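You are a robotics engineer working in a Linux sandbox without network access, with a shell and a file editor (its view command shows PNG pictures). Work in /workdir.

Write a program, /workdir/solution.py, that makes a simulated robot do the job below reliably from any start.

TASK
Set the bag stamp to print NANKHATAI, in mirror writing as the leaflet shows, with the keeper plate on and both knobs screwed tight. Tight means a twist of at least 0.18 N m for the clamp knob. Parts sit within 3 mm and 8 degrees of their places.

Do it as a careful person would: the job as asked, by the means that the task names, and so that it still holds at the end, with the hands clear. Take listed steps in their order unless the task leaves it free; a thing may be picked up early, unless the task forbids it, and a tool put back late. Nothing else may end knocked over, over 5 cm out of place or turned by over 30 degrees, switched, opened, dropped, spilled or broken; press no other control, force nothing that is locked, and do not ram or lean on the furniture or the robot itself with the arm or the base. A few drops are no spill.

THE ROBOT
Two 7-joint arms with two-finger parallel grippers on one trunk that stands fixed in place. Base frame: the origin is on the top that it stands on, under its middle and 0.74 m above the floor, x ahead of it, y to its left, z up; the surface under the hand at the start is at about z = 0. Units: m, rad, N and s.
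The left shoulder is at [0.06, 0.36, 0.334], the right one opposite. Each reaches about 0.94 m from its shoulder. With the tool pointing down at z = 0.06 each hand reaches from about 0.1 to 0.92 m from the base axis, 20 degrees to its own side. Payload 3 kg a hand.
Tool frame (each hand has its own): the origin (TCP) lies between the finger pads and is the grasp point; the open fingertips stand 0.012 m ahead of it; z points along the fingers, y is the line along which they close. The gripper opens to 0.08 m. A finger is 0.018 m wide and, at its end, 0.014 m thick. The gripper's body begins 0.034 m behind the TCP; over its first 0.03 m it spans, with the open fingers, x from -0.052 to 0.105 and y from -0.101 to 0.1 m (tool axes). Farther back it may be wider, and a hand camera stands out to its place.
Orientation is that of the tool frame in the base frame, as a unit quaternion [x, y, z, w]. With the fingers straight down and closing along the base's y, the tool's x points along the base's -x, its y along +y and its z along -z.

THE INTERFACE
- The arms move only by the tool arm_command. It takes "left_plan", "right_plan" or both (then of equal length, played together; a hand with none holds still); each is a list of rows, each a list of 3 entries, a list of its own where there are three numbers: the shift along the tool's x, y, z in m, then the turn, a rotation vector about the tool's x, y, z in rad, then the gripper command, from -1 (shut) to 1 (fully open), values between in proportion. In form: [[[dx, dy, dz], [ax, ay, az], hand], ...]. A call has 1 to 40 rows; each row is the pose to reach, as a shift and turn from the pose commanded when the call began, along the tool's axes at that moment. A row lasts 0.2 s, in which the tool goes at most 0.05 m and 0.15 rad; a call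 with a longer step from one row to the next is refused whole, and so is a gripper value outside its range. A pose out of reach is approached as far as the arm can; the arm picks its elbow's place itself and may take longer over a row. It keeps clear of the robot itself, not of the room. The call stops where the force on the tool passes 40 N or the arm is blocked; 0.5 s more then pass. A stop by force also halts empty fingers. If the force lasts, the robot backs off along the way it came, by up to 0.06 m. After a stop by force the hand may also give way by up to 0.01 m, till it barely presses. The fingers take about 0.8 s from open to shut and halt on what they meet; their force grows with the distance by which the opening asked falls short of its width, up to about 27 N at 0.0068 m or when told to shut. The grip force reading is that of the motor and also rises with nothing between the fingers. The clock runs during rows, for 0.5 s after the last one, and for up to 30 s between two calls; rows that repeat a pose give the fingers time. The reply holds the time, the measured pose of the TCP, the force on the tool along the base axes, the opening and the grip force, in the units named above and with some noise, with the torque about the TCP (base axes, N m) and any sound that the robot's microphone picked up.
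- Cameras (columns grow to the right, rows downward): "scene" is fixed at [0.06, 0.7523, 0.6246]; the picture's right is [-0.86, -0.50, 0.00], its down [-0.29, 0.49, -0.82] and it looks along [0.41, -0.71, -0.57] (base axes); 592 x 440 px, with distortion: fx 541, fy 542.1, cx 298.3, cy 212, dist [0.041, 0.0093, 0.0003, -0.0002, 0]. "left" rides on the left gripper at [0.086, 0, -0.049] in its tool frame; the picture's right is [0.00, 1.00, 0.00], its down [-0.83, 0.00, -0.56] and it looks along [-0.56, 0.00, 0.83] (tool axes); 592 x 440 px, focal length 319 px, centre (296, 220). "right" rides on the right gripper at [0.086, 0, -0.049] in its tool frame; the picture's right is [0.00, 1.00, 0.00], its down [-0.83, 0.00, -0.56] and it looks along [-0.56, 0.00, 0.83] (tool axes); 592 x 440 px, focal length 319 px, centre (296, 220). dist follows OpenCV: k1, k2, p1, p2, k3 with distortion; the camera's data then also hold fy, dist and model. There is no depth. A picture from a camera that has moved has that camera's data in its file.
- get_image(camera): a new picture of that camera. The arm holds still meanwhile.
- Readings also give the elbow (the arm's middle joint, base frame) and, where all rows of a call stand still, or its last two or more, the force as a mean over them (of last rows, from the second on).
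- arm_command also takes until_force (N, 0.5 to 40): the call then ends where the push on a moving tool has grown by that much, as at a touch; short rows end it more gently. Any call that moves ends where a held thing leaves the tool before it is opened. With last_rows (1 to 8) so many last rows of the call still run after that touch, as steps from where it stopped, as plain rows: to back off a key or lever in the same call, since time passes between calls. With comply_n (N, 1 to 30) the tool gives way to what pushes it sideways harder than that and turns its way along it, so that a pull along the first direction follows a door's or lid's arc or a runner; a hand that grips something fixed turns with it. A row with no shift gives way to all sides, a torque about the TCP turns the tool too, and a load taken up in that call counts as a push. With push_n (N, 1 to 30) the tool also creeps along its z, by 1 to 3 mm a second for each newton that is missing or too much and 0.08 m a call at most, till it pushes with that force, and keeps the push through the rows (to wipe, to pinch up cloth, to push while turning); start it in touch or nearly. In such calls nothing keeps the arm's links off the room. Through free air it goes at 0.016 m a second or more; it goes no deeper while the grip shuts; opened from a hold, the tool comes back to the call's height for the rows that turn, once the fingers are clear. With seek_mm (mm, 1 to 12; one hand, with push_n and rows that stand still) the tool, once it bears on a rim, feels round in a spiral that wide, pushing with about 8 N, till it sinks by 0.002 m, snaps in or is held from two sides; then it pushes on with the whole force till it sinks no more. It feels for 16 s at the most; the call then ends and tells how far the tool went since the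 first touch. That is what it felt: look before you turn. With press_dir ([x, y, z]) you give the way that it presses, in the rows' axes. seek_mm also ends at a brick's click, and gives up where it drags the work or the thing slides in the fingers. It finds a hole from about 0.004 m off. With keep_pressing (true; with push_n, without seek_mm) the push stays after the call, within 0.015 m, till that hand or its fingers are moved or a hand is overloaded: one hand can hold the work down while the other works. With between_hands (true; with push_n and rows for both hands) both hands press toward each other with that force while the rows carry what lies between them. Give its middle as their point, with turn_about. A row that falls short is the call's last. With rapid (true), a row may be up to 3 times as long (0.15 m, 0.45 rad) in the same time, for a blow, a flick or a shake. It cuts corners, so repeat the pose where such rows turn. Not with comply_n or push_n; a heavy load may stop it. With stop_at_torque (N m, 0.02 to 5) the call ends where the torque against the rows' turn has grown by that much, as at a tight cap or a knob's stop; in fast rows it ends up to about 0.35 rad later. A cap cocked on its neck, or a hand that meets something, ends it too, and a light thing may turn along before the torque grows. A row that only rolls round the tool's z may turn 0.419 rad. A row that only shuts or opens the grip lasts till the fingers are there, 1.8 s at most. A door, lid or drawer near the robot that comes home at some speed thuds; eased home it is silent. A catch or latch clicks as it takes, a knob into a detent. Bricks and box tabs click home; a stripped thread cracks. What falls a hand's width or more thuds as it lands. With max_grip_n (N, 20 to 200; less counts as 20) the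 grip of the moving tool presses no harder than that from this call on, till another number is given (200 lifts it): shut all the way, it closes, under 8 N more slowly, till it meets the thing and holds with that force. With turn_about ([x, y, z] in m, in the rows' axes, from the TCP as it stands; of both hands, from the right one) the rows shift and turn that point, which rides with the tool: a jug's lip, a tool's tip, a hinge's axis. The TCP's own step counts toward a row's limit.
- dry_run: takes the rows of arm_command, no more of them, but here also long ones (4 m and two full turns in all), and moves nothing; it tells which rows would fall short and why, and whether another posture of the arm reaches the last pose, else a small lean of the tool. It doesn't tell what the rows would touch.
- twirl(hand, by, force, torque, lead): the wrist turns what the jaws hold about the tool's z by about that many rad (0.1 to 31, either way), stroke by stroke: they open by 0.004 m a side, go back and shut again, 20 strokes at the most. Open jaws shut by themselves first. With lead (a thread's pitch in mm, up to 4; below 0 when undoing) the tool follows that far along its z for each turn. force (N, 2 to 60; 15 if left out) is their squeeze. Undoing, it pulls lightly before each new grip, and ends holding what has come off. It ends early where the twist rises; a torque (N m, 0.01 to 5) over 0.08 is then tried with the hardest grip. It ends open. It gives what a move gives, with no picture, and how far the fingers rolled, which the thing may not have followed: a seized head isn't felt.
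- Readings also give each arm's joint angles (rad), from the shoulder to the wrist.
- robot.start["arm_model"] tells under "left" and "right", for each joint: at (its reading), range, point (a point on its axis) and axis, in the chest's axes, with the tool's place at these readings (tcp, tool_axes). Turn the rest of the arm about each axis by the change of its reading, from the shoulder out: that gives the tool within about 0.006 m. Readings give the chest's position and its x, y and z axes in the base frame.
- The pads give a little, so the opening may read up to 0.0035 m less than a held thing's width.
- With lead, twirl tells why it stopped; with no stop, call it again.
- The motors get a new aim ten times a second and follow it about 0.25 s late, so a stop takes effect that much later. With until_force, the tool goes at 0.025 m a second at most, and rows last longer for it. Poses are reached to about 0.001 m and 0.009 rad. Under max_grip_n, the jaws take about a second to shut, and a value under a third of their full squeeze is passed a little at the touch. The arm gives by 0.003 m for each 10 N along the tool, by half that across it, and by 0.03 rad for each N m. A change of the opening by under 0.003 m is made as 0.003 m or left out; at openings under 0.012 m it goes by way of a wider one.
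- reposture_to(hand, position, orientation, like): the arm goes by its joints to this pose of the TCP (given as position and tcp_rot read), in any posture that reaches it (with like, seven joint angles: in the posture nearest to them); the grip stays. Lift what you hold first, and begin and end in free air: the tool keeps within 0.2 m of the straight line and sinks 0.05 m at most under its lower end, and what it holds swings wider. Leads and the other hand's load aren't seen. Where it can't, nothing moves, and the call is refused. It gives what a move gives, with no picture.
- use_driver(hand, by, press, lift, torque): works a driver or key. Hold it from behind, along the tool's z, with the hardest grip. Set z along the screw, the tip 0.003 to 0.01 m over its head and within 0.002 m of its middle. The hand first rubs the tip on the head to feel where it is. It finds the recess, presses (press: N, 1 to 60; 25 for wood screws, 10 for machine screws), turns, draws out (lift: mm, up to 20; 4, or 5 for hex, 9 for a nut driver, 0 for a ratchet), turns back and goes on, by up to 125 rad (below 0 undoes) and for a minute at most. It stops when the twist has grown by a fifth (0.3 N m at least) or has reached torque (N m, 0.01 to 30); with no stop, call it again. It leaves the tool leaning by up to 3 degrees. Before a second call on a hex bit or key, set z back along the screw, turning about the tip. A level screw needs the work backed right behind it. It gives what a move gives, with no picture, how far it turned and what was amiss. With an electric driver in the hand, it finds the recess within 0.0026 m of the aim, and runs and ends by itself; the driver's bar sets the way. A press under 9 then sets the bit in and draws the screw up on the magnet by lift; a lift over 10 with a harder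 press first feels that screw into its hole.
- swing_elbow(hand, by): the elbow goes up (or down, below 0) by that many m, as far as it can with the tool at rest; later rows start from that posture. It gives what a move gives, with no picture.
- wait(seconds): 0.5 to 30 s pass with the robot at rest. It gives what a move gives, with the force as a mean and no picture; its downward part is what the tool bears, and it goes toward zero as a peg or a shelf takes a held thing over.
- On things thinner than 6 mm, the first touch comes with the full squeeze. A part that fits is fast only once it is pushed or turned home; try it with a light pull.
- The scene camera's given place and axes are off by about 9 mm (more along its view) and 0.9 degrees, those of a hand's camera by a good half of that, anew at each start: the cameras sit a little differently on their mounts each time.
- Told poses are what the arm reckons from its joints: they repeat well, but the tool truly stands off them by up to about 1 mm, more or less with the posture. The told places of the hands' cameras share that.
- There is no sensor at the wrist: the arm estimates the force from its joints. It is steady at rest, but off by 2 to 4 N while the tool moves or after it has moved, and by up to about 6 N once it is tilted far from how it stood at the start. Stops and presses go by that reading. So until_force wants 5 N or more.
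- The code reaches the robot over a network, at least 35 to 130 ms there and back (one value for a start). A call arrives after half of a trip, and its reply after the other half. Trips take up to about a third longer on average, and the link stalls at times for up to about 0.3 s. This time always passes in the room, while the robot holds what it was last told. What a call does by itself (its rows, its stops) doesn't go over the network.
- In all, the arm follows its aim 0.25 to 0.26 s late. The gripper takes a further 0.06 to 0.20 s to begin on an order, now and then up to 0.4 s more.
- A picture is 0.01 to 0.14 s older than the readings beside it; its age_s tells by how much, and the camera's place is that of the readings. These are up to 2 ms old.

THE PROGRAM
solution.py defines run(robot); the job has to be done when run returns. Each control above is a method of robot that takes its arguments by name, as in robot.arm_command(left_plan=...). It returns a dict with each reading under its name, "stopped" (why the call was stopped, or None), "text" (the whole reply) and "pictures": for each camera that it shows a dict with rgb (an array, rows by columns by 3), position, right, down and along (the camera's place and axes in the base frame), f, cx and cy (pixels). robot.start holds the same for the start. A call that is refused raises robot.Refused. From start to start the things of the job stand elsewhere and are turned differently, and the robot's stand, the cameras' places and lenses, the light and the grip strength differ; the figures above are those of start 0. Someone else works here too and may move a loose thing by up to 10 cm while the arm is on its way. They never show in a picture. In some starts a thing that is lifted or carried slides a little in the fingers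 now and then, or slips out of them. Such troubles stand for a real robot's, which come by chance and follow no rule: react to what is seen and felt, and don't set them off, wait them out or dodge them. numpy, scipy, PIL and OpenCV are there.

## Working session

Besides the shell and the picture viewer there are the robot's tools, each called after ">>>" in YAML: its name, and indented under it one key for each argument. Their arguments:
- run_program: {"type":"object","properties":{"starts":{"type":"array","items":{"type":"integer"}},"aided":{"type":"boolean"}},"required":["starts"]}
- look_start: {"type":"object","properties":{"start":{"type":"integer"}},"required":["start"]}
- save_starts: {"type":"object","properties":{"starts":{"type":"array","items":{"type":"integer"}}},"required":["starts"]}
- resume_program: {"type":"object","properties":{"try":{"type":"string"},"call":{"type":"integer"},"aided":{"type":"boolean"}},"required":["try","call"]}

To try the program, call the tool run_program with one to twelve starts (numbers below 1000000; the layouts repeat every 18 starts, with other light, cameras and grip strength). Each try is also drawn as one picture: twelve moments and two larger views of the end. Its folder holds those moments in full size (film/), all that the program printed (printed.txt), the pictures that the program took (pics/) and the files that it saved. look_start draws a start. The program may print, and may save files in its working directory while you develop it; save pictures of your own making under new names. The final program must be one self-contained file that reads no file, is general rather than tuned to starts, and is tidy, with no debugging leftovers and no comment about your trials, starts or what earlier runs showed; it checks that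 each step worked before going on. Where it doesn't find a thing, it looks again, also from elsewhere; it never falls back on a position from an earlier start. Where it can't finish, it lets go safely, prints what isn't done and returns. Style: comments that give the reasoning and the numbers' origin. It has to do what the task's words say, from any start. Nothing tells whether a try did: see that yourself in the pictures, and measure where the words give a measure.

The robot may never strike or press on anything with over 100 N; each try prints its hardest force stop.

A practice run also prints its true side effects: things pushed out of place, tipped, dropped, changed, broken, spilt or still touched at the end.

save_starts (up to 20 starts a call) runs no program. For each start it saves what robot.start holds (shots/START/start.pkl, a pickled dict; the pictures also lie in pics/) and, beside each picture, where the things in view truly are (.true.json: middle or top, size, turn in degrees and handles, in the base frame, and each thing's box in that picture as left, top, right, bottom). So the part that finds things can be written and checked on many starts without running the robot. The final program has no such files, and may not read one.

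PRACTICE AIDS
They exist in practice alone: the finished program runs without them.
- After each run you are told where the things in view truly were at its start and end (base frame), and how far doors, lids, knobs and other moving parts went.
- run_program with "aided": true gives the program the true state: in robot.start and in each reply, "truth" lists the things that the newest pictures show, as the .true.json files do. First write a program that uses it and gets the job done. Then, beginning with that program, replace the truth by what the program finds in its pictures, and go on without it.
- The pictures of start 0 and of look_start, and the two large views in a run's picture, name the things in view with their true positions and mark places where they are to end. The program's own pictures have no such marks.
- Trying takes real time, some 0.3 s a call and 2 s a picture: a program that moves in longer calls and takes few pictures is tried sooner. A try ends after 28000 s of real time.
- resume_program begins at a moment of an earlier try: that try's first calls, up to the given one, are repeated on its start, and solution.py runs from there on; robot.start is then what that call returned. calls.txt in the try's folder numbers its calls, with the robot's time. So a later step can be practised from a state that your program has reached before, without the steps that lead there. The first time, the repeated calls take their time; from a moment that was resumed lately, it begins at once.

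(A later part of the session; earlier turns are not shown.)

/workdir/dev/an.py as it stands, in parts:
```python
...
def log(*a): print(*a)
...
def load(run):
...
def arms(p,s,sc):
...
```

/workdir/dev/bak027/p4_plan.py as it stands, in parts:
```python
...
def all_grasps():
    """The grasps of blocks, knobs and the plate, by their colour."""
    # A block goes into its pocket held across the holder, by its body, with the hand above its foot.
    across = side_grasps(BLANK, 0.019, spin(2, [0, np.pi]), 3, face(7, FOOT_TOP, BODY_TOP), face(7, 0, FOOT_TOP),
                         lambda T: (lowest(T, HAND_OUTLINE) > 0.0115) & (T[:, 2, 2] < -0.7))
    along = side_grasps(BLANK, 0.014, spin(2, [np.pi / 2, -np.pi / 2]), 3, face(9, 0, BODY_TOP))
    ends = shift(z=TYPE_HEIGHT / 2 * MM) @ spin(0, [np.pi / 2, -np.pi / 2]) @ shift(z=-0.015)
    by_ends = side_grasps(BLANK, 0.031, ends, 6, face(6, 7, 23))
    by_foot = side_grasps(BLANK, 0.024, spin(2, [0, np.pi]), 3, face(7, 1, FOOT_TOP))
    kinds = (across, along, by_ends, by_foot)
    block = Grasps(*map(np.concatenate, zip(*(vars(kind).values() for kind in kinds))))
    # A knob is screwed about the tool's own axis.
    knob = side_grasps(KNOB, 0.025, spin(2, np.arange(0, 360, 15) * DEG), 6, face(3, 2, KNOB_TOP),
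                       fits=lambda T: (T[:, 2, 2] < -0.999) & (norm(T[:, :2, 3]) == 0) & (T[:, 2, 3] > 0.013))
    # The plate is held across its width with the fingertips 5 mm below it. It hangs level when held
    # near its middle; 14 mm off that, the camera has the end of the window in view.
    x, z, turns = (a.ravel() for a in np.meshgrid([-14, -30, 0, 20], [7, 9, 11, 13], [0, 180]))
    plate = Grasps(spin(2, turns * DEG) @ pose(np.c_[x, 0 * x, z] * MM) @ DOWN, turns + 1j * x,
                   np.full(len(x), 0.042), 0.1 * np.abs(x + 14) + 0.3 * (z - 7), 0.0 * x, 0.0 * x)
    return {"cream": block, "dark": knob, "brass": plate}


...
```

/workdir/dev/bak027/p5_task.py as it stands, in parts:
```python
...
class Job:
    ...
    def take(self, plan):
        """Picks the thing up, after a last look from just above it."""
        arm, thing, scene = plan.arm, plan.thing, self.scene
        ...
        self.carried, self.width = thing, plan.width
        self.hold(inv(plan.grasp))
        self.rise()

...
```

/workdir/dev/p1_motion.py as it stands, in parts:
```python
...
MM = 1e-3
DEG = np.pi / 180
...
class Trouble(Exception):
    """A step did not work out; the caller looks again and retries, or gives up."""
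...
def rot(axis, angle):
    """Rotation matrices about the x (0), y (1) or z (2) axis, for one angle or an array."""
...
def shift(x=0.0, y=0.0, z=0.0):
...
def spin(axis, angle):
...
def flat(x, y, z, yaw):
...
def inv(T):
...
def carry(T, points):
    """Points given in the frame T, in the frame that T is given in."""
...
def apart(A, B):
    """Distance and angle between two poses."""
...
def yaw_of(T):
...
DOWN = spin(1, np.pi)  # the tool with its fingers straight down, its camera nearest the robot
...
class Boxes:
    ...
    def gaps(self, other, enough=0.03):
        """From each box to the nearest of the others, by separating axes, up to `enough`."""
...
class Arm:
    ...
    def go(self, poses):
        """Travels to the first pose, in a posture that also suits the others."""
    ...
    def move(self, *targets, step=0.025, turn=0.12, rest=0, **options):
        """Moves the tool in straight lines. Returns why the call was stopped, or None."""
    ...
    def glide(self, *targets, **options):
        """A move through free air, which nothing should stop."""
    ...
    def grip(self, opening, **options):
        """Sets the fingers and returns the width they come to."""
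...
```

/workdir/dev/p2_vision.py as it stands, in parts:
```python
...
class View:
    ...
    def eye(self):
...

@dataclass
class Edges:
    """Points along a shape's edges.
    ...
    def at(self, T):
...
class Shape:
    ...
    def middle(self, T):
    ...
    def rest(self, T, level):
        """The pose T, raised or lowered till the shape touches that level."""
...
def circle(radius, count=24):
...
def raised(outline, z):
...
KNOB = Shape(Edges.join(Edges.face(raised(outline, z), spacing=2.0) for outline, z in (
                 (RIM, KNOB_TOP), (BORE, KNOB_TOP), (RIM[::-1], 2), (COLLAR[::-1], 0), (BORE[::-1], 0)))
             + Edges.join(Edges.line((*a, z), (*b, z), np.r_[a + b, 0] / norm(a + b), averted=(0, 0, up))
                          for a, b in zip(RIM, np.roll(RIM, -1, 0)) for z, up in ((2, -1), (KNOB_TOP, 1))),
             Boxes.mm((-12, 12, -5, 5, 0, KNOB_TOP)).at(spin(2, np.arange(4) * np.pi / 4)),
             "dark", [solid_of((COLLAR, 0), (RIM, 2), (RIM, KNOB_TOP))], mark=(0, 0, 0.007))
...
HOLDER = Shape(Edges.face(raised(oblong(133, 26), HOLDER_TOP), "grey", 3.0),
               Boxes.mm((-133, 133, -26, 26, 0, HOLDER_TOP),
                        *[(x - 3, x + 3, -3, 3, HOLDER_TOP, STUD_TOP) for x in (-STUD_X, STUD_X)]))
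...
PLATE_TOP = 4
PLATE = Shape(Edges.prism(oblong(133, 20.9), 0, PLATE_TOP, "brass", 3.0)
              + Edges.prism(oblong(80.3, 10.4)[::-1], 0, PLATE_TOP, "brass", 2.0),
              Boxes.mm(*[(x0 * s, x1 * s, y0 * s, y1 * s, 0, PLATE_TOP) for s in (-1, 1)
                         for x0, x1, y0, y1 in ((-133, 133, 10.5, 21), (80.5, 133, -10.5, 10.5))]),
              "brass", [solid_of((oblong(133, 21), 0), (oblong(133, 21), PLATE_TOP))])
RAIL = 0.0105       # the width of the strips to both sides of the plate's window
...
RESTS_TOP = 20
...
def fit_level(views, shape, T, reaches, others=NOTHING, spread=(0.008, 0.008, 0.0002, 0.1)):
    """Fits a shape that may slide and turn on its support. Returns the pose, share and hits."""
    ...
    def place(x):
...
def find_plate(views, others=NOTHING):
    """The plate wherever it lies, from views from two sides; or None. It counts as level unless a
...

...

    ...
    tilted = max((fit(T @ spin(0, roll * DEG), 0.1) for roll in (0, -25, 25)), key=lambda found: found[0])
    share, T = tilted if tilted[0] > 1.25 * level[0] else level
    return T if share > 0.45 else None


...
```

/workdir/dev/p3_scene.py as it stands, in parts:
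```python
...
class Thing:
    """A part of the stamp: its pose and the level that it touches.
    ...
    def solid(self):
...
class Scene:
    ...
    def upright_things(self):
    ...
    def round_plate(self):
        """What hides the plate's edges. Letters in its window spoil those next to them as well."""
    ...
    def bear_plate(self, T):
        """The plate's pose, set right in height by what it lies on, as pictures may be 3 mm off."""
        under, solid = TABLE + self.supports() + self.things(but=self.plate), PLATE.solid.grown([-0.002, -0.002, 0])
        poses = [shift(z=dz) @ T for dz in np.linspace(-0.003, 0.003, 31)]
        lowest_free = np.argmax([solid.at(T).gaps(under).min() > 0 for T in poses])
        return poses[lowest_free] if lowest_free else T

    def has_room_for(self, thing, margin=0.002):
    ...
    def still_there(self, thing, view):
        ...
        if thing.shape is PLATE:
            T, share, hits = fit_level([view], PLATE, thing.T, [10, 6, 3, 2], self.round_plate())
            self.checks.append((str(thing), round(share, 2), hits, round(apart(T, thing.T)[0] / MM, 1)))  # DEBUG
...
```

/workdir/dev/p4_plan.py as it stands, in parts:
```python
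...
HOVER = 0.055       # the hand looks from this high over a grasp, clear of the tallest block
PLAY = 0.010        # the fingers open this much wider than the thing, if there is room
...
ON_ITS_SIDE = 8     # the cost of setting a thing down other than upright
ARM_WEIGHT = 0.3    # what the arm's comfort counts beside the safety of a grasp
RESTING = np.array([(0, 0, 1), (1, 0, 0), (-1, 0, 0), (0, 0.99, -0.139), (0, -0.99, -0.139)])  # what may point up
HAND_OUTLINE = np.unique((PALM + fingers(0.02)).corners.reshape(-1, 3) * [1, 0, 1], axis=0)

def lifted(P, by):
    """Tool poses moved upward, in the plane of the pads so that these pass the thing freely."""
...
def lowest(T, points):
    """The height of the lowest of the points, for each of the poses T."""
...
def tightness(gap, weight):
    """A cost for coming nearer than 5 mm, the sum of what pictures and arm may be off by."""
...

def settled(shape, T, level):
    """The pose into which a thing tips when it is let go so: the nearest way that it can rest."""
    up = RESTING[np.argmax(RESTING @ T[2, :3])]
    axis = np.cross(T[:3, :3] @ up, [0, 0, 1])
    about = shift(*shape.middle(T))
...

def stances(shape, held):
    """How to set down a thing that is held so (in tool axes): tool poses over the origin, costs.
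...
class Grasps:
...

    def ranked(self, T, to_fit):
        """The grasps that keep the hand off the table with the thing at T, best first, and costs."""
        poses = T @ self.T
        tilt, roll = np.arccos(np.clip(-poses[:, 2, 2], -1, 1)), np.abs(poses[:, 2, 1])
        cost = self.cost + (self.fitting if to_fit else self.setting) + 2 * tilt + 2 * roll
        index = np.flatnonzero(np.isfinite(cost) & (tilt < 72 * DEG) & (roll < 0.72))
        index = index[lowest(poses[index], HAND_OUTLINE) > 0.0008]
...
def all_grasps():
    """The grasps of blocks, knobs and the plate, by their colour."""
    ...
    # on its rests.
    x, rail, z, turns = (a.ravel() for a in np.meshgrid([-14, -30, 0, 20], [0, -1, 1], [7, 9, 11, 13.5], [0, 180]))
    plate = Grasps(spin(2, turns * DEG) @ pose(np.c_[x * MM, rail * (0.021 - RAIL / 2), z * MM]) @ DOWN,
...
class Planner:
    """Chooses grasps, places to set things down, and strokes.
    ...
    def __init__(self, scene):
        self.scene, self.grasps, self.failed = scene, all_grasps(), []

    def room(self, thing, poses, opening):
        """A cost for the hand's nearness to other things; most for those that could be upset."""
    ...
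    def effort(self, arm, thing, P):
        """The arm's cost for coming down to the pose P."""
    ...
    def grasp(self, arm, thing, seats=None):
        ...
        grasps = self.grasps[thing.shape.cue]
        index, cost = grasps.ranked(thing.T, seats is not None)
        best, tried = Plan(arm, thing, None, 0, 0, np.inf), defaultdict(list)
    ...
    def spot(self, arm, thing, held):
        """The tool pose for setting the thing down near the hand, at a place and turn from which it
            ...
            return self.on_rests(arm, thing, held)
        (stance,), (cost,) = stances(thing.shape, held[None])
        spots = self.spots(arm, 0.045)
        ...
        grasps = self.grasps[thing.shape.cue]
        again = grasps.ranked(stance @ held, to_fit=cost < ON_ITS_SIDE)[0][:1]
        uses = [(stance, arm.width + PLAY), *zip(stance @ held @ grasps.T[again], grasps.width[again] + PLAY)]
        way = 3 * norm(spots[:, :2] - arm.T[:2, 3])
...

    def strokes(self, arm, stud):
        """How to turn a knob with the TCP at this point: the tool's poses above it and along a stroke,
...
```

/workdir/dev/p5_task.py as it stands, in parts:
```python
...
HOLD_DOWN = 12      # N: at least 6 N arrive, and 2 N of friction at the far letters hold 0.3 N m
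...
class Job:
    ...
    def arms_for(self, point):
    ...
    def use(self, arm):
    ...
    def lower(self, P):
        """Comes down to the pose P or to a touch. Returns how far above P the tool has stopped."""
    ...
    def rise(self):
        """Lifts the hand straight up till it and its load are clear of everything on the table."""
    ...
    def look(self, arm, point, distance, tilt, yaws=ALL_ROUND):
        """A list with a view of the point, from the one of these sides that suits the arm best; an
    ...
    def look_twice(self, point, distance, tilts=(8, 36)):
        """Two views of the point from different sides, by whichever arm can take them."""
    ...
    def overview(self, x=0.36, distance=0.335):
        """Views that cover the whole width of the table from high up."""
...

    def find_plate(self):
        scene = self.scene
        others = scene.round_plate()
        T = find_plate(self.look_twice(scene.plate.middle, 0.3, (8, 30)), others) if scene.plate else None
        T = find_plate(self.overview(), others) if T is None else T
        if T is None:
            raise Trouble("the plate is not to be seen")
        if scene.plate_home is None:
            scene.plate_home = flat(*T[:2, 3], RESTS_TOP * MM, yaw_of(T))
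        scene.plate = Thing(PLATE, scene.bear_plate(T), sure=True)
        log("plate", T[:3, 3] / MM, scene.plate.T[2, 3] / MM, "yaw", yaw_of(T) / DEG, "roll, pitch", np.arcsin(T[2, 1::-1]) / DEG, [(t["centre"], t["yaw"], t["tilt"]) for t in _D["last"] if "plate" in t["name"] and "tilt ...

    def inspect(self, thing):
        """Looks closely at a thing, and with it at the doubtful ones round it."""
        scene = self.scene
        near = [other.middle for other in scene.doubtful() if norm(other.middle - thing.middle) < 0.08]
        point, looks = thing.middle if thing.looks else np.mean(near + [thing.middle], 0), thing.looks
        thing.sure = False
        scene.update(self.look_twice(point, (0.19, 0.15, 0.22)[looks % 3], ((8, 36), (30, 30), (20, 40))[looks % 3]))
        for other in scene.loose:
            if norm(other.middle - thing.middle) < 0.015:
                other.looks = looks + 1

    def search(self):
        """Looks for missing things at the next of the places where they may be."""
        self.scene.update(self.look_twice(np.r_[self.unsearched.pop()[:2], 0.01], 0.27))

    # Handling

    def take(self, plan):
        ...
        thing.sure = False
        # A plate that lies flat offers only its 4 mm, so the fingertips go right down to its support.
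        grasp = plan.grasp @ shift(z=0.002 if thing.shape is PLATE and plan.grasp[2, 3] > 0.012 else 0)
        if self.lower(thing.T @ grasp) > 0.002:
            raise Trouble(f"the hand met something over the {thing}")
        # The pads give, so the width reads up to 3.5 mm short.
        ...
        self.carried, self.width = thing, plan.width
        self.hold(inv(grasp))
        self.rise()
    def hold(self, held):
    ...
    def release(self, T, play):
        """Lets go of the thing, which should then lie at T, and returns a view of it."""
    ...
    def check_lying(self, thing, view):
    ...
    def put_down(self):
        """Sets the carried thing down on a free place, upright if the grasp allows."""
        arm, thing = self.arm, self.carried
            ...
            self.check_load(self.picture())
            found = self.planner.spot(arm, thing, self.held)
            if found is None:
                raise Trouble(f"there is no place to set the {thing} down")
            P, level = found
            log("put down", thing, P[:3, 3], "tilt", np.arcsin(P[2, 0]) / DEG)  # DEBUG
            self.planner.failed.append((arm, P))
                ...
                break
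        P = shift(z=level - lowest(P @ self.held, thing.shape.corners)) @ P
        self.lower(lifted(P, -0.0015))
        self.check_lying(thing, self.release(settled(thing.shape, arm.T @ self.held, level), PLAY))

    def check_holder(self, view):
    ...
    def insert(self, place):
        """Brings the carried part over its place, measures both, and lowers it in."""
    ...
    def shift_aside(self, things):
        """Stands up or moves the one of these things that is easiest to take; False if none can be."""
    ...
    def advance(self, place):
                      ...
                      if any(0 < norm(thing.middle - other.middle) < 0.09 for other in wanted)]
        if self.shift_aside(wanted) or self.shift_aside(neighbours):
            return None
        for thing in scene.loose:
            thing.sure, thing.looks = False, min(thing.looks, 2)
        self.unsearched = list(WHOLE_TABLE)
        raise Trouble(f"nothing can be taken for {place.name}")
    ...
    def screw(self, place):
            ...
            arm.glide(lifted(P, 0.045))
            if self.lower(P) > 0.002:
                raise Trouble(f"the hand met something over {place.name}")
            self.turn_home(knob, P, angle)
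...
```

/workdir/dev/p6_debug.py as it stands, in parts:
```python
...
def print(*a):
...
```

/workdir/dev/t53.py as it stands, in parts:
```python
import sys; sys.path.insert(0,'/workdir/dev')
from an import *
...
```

```bash
cd /workdir; export OMP_NUM_THREADS=1; python3 - <<'E'
import sys; sys.path.insert(0,'/workdir/dev'); from sub import *
# --- flat plate: no deeper trick
sub(5,'''        # A plate that lies flat offers only its 4 mm, so the fingertips go right down to its support.
        grasp = plan.grasp @ shift(z=0.002 if thing.shape is PLATE and plan.grasp[2, 3] > 0.012 else 0)
        if self.lower(thing.T @ grasp) > 0.002:
''','''        if self.lower(P) > 0.002:
''')
sub(5,'self.hold(inv(grasp))','self.hold(inv(plan.grasp))')
sub(4,'[7, 9, 11, 13.5]','[7, 9, 11, 13]')
sub(3,'''fit_level([view], PLATE, thing.T, [10, 6, 3, 2], self.round_plate())''','''fit_level([view], PLATE, thing.T, [10, 6, 3, 2], self.round_plate(),
                                       (0.008, 0.008, 1e-5 if thing.upright else 0.002, 0.1))''')
sub(3,'''        """The plate's pose, set right in height by what it lies on, as pictures may be 3 mm off."""
''','''        """A level plate's pose, set right in height by what it lies on: pictures may be 3 mm off."""
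''')
sub(3,'''        return poses[lowest_free] if lowest_free else T
''','''        return poses[lowest_free] if lowest_free and T[2, 2] > np.cos(8 * DEG) else T
''')
# --- plate fit
sub(2,'''    share, T = tilted if tilted[0] > 1.25 * level[0] else level
''','''    share, T = tilted if tilted[0] > max(level[0] + 0.08, 0.68) else level
''')
cut(5,'''    def find_plate(self):''','''    def inspect(self''','''    def find_plate(self):
        """Looks for the plate where it was, then over the whole table."""
        scene = self.scene
        others = scene.round_plate()
        views = self.look_twice(scene.plate.middle, 0.3, (8, 30)) if scene.plate else []
        T = find_plate(views, others) if views else None
        if T is None:
            views, T = [], find_plate(self.overview(), others)
        if T is None:
            raise Trouble("the plate is not to be seen")
        if scene.plate_home is None:
            scene.plate_home = flat(*T[:2, 3], RESTS_TOP * MM, yaw_of(T))
        if not views or apart(T, scene.plate_home)[0] > 0.006:
            # Off its rests it may lean, which only views from its two long sides show for certain.
            scene.plate = Thing(PLATE, T)
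            for side in (90, 270):
                for arm in self.arms_for(T[:3, 3]):
                    seen = self.look(arm, T[:3, 3], 0.28, 25, yaw_of(T) + np.array([side, side - 35, side + 35]) * DEG)
                    views += seen
                    if seen:
                        break
            better = find_plate(views, others) if views else None
            T = T if better is None else better
        else:
            T = flat(*T[:2, 3], RESTS_TOP * MM, yaw_of(T))
        scene.plate = Thing(PLATE, scene.bear_plate(T), sure=True)
        log("plate", len(views), T[:3, 3] / MM, scene.plate.T[2, 3] / MM, "yaw", yaw_of(T) / DEG, "roll, pitch", np.arcsin(T[2, 1::-1]) / DEG, [(t["centre"], t["yaw"], t["tilt"]) for t in _D["last"] if "plate" in t["name"] and "tilt" in t])  # DEBUG

''')
# --- resting per shape, drop allowance, reluctance
sub(4,'''RESTING = np.array([(0, 0, 1), (1, 0, 0), (-1, 0, 0), (0, 0.99, -0.139), (0, -0.99, -0.139)])  # what may point up
''','')
sub(4,'''def settled(shape, T, level):
    """The pose into which a thing tips when it is let go so: the nearest way that it can rest."""
    up = RESTING[np.argmax(RESTING @ T[2, :3])]
''','''def resting(shape):
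    """What may point up when a thing rests: its top or a side. A block's narrow sides slope by 8 degrees."""
    sides = [(1, 0, 0), (-1, 0, 0), (0, 0.99, -0.139), (0, -0.99, -0.139)]
    return np.vstack([(0, 0, 1), raised(circle(1, 12), 0) if shape is KNOB else sides])


def settled(shape, T, level):
    """The pose into which a thing tips when it is let go so: the nearest way that it can rest."""
    up = max(resting(shape), key=lambda up: up @ T[2, :3])
''')
cut(4,'''def stances(shape, held):''','''@dataclass
class Grasps''','''def stances(shape, held, drop=0.0):
    """How to set down a thing that is held so (in tool axes): tool poses over the origin, costs.

    The hand can tilt by about 33 degrees with its camera down and by 62 with it up before it meets
    the table, which together is just enough to stand a lying block up. A block may be let go a few
    degrees off upright; it tips only at 20. Failing that, the thing is laid on a side. Where the hand
    would come down first, the thing may be left to fall by `drop`.
    """
    ups = held[:, :3, :3] @ resting(shape).T
    best, cheapest = np.zeros_like(held), np.full(len(held), np.inf)
    for side, lean in itertools.product(range(ups.shape[-1]), (0, 2, -2, 4, -4, 7, -7)):
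        x, y, z = ups[..., side].T
        P = DOWN @ spin(1, np.arctan2(x, -z) + lean * DEG)
        P[:, 2, 3] = -lowest(P @ held, shape.corners)
        P[:, 0, 3] = -(P @ held @ [*shape.middle(np.eye(4)), 1])[:, 0]
        room = lowest(P, HAND_OUTLINE)
        fall = np.clip(0.001 - room, 0, drop)
        P[:, 2, 3] += fall
        cost = ON_ITS_SIDE * (side > 0) + 0.2 * abs(lean) + tightness(room + fall, 2) + fall / MM
        better = (cost < cheapest) & (P[:, 2, 2] < 0) & (np.abs(y) < 0.25)
        best[better], cheapest[better] = P[better], cost[better]
    return best, cheapest


''')
sub(4,'''stances(thing.shape, held[None])''','''stances(thing.shape, held[None], drop=0.004)''')
sub(4,'''    def ranked(self, T, to_fit):
        """The grasps that keep the hand off the table with the thing at T, best first, and costs."""
''','''    def ranked(self, T, to_fit, laid=0):
        """The grasps that keep the hand off the table with the thing at T, best first, and costs.

        The more often a thing has just been `laid` on a side, the more it costs to do so again.
        """
''')
sub(4,'''        cost = self.cost + (self.fitting if to_fit else self.setting) + 2 * tilt + 2 * roll
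''','''        use = self.fitting if to_fit else self.setting + 4 * laid * (self.setting >= ON_ITS_SIDE)
        cost = self.cost + use + 2 * tilt + 2 * roll
''')
sub(4,'''        self.scene, self.grasps, self.failed = scene, all_grasps(), []
''','''        self.scene, self.grasps, self.failed = scene, all_grasps(), []
        self.laid = 0   # how many times in a row a thing has been set down on a side
''')
sub(4,'grasps.ranked(thing.T, seats is not None)','grasps.ranked(thing.T, seats is not None, self.laid)')
sub(4,'''        again = grasps.ranked(stance @ held, to_fit=cost < ON_ITS_SIDE)[0][:1]
''','''        again = grasps.ranked(stance @ held, cost < ON_ITS_SIDE, self.laid + 1)[0][:1]
''')
sub(5,'''            found = self.planner.spot(arm, thing, self.held)
            if found is None:
                raise Trouble(f"there is no place to set the {thing} down")
            P, level = found
''','''            P, level = self.planner.spot(arm, thing, self.held) or (arm.aim, 0)
''')
sub(5,'''        """Sets the carried thing down on a free place, upright if the grasp allows."""''','''        """Sets the carried thing down on a free place, upright if the grasp allows; if there is no
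        such place, right under the hand."""''')
sub(5,'''        P = shift(z=level - lowest(P @ self.held, thing.shape.corners)) @ P
        self.lower(lifted(P, -0.0015))
        self.check_lying(thing, self.release(settled(thing.shape, arm.T @ self.held, level), PLAY))
''','''        # The thing is pressed down lightly, but the bare hand is kept off the table.
        self.lower(lifted(P, level + max(-0.0015 - lowest(P @ self.held, thing.shape.corners),
                                         0.0003 - lowest(P, HAND_OUTLINE) - 0.01 * (thing.shape is PLATE))))
        view = self.release(settled(thing.shape, arm.T @ self.held, level), PLAY)
        self.planner.laid = 0 if thing.upright else self.planner.laid + 1
        self.check_lying(thing, view)
''')
# --- dragging
sub(4,'''    def strokes(self, arm, stud):''','''    def dragging(self, arm, plate):
        """How to drag a plate that can't be taken where it lies: the tool's first pose and its shift;
        or None.

        The shut fingers press on the inner edge of a rail and draw the plate off sideways, downhill
        if it leans. 25 mm free a side for a finger; from the top of the holder it takes twice that.
        """
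        scene, T = self.scene, plate.T
        distance = 0.05 if lowest(T, PLATE.corners) > 0.012 else 0.025
        loose = sum((thing.solid for thing in scene.loose), scene.upright_things())
        best, cheapest = None, np.inf
        for side, x, turn in itertools.product((1, -1), (0, 0.025, -0.025, 0.05, -0.05), (0, np.pi)):
            out = rot(2, yaw_of(T)) @ [0, side, 0]
            edge = carry(T, [x, side * (0.021 - RAIL), PLATE_TOP * MM])
            P = flat(*edge + 0.005 * out + [0, 0, 0.012], yaw_of(T) + np.pi / 2 + turn) @ DOWN
            moved = PLATE.solid.at(flat(*(T[:3, 3] + distance * out)[:2], 0.004, yaw_of(T)))
            cost = (40 * abs(x) + tightness(moved.gaps(loose).min(), 4)
                    - 100 * moved.gaps(HOLDER.solid.at(scene.holder)).min()
                    + self.room(plate, [lifted(P, 0.003), lifted(P, HOVER), shift(*distance * out) @ P], 0).max())
            if side * T[2, 1] < np.sin(10 * DEG) and cost < cheapest:
                cost += self.effort(arm, plate, P)
                if cost < cheapest:
                    best, cheapest = (P, distance * out), cost
        return best

    def strokes(self, arm, stud):''')
sub(5,'''    # Steps
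''','''    def drag_plate(self):
        """Draws a plate that has fallen where it can't be taken into the open; False if it can't."""
        plate = self.scene.plate
        for arm in self.arms_for(plate.middle):
            found = self.planner.dragging(arm, plate)
            if found:
                P, by = found
                log("drag", arm.name, carry(inv(plate.T), P[:3, 3]) / MM, by / MM)  # DEBUG
                self.use(arm)
                arm.grip(0)
                self.planner.failed.append((arm, P))
                arm.go([lifted(P, HOVER), P, shift(*by) @ P])
                arm.glide(lifted(P, 0.03))
                plate.sure = False
                if not 0.001 < self.lower(lifted(P, -0.006)) < 0.011:
                    raise Trouble("the hand didn't come down on the plate")
                # Slowly, so that the hand keeps up as the plate sinks.
                stopped = arm.move(shift(*by) @ arm.aim, step=0.0013, push_n=HOLD_DOWN, press_dir=arm.downward)
                log("dragged", stopped, (arm.T - P)[:3, 3] / MM, arm.force)  # DEBUG
                arm.aim, plate.T = arm.T, shift(*by) @ plate.T
                self.rise()
                return True
        return False

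    # Steps
''')
sub(5,'''        if self.shift_aside(wanted) or self.shift_aside(neighbours):
            return None
''','''        if self.shift_aside(wanted):
            return None
        if place.shape is PLATE and self.drag_plate():
            raise Trouble("the plate lay where it couldn't be taken")
        if self.shift_aside(neighbours):
            return None
''')
sub(5,'''        for thing in scene.loose:
            thing.sure, thing.looks = False, min(thing.looks, 2)
''','''        for thing in scene.loose + ready:
            thing.sure, thing.looks = False, min(thing.looks, 2)
''')
sub(5,'''stopped = arm.move(shift(*by) @ arm.aim, step=0.0013, push_n=HOLD_DOWN, press_dir=arm.downward)
                log("dragged", stopped,''','''arm.move(shift(*by) @ arm.aim, step=0.0013, push_n=HOLD_DOWN, press_dir=arm.downward)
                log("dragged",''')
E
cat > dev/t57.py <<'E'
import sys; sys.path.insert(0,'/workdir/dev')
from an import *
t=time.time(); pl=Planner(None); print('init',time.time()-t)
for s,i in ((55,70),(59,95),(64,127),(65,103),(70,157)):
    P=load(f'028_start{s}'); p=P[i]; sc=scene(p); L,R=arms(p,0,sc); pl.scene=sc
    for a in (L,R):
        t=time.time(); f=pl.dragging(a,sc.plate); print(s,a.name,f and (carry(inv(sc.plate.T),f[0][:3,3])/MM,carry(inv(sc.holder),f[0][:3,3])/MM,sc.holder[:3,:3].T@f[1]/MM),'%.2f'%(time.time()-t))
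E
python3 dev/t57.py; python3 dev/t53.py
```

```text
init 9.885937452316284
55 left (array([-0.06,  9.02, 16.92]), array([ 25.01, -57.46,  20.46]), array([  0.01, -25.  ,   0.  ])) 0.05
55 right None 0.09
59 left (array([ 0.01, -6.09, 16.23]), array([ 6.84, 24.82, 43.49]), array([ 2.32, 49.95,  0.  ])) 0.05
59 right None 0.11
64 left None 0.10
64 right (array([-0.04,  4.92, 15.74]), array([  8.  , -23.62,  41.95]), array([  2.84, -49.92,   0.  ])) 0.06
65 left (array([-0.06,  5.66, 16.06]), array([ 17.7 , -23.65,  39.62]), array([  3.18, -49.9 ,   0.  ])) 0.10
65 right None 0.10
70 left (array([ 0.  , -6.02, 16.21]), array([  3.08, -23.78,  41.52]), array([  2.65, -49.93,   0.  ])) 0.05
70 right None 0.10
123 True
124 False
125 True
126 True
[[ 1.   -0.    0.    0.47]
 [-0.   -1.    0.   -0.23]
 [ 0.   -0.   -1.    0.01]
 [ 0.    0.    0.    1.  ]] [ 0.47 -0.23  0.01]
plan 14.187830516869402 0.04534435272216797
 tilt -30.000001309987056 low 1.1076954333982554 centre in tool [ 1.54  0.   10.66]
 stance tilt 52.99999999999999 9.793329702608762 low 4.016675743478096 knob z axis [-0.99  0.   -0.12]
 spot [ 0.39 -0.06  0.02] 0.0
 -> [-0.77 -0.64 -0.  ] [ 0.38 -0.07  0.01]
plan 8.740380595200413 0.10012197494506836
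 tilt -30.017400970854577 low 5.706542568073564 centre in tool [-2.93  0.   10.93]
 stance tilt 52.99999999999999 2.874325437677798 low 1.3141864058055057 knob z axis [-0.12 -0.    0.99]
 spot [ 0.38 -0.06  0.02] 0.0
 -> [-0. -0.  1.] [ 0.38 -0.07  0.01]
```

```bash
cd /workdir && ls && wc -l dev/p*.py && cat build.sh && cat dev/e32.py
```

```text
__pycache__
build.sh
dev
lg.sh
pics
runs
shots
solution.py
start0
v
   521 dev/p1_motion.py
   556 dev/p2_old.py
   667 dev/p2_vision.py
   196 dev/p2a.py
   213 dev/p3_old.py
   366 dev/p3_scene.py
   231 dev/p4_old.py
   369 dev/p4_plan.py
   671 dev/p5_task.py
    69 dev/p6_debug.py
  3859 total
#!/bin/sh
cd /workdir
if [ "$1" = final ]; then cat dev/p1_motion.py dev/p2_vision.py dev/p3_scene.py dev/p4_plan.py dev/p5_task.py | grep -v '# DEBUG' > solution.py
else cat dev/p1_motion.py dev/p2_vision.py dev/p3_scene.py dev/p4_plan.py dev/p5_task.py dev/p6_debug.py $@ > solution.py; fi
python3 -m py_compile solution.py


# ---- stress test: plate drops and an upside-down knob ----
PATIENCE = 1900
_E = {}
def _choose(start):
    r = np.random.default_rng(int(abs(start["left_position"][0]) * 1e5) + int(abs(start["right_position"][1]) * 1e5))
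    _E["drops"] = [r.uniform(0.88, 1), r.uniform(0.6, 0.9), r.uniform(0.1, 0.7)]; _E["blind"] = r.uniform() < 0.35
    log("DROPS", _E)
_go = Arm.go
def _go2(self, poses):
    job = _D["job"]
    if not _E: _choose(job.robot.start)
    if job.carried and job.carried.shape is PLATE and _E["drops"] and traceback.extract_stack()[-2].name == "insert":
        f = _E["drops"].pop(); path = [self.q] + next(self.ways(poses))
        L = np.r_[0, np.cumsum([np.abs(b - a).max() for a, b in zip(path, path[1:])])]
        for k in range(1, len(path)):
            part = min((f * L[-1] - L[k - 1]) / (L[k] - L[k - 1]), 1)
            if part > 0.01: self.reposture(path[k - 1] + part * (path[k] - path[k - 1]))
        log("TESTDROP", job.carried, f, self.T[:3, 3], "in holder", carry(inv(job.scene.holder), self.T[:3, 3]))
        self.grip(self.width + 0.006); self.grip(0)
        raise Trouble("test drop")
    return _go(self, poses)
Arm.go = _go2
_shows = shows_collar
def shows_collar(view, middle):
    r = _shows(view, middle)
    if r: log("COLLAR", middle, "blind" * _E.get("blind", 0))
    return r and not (_E.get("blind") and not _E.get("felt"))
_complete = Job.complete
def _complete2(self, place):
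    if place.name == "knob 2":
        for k in self.scene.knobs:
            if k.upright: k.turn_over(); log("MISLABEL", k.middle)
    return _complete(self, place)
Job.complete = _complete2
class _Skip(Exception): pass
def _skip(self, *a): raise _Skip()
Job.turn_home = _skip
_screw = Job.screw
def _screw2(self, place):
    if place.name == "knob 1": return self.tight.append(place)
    try: _screw(self, place)
    except _Skip: self.tight.append(place)
    except Trouble: _E["felt"] = 1; raise
Job.screw = _screw2
```

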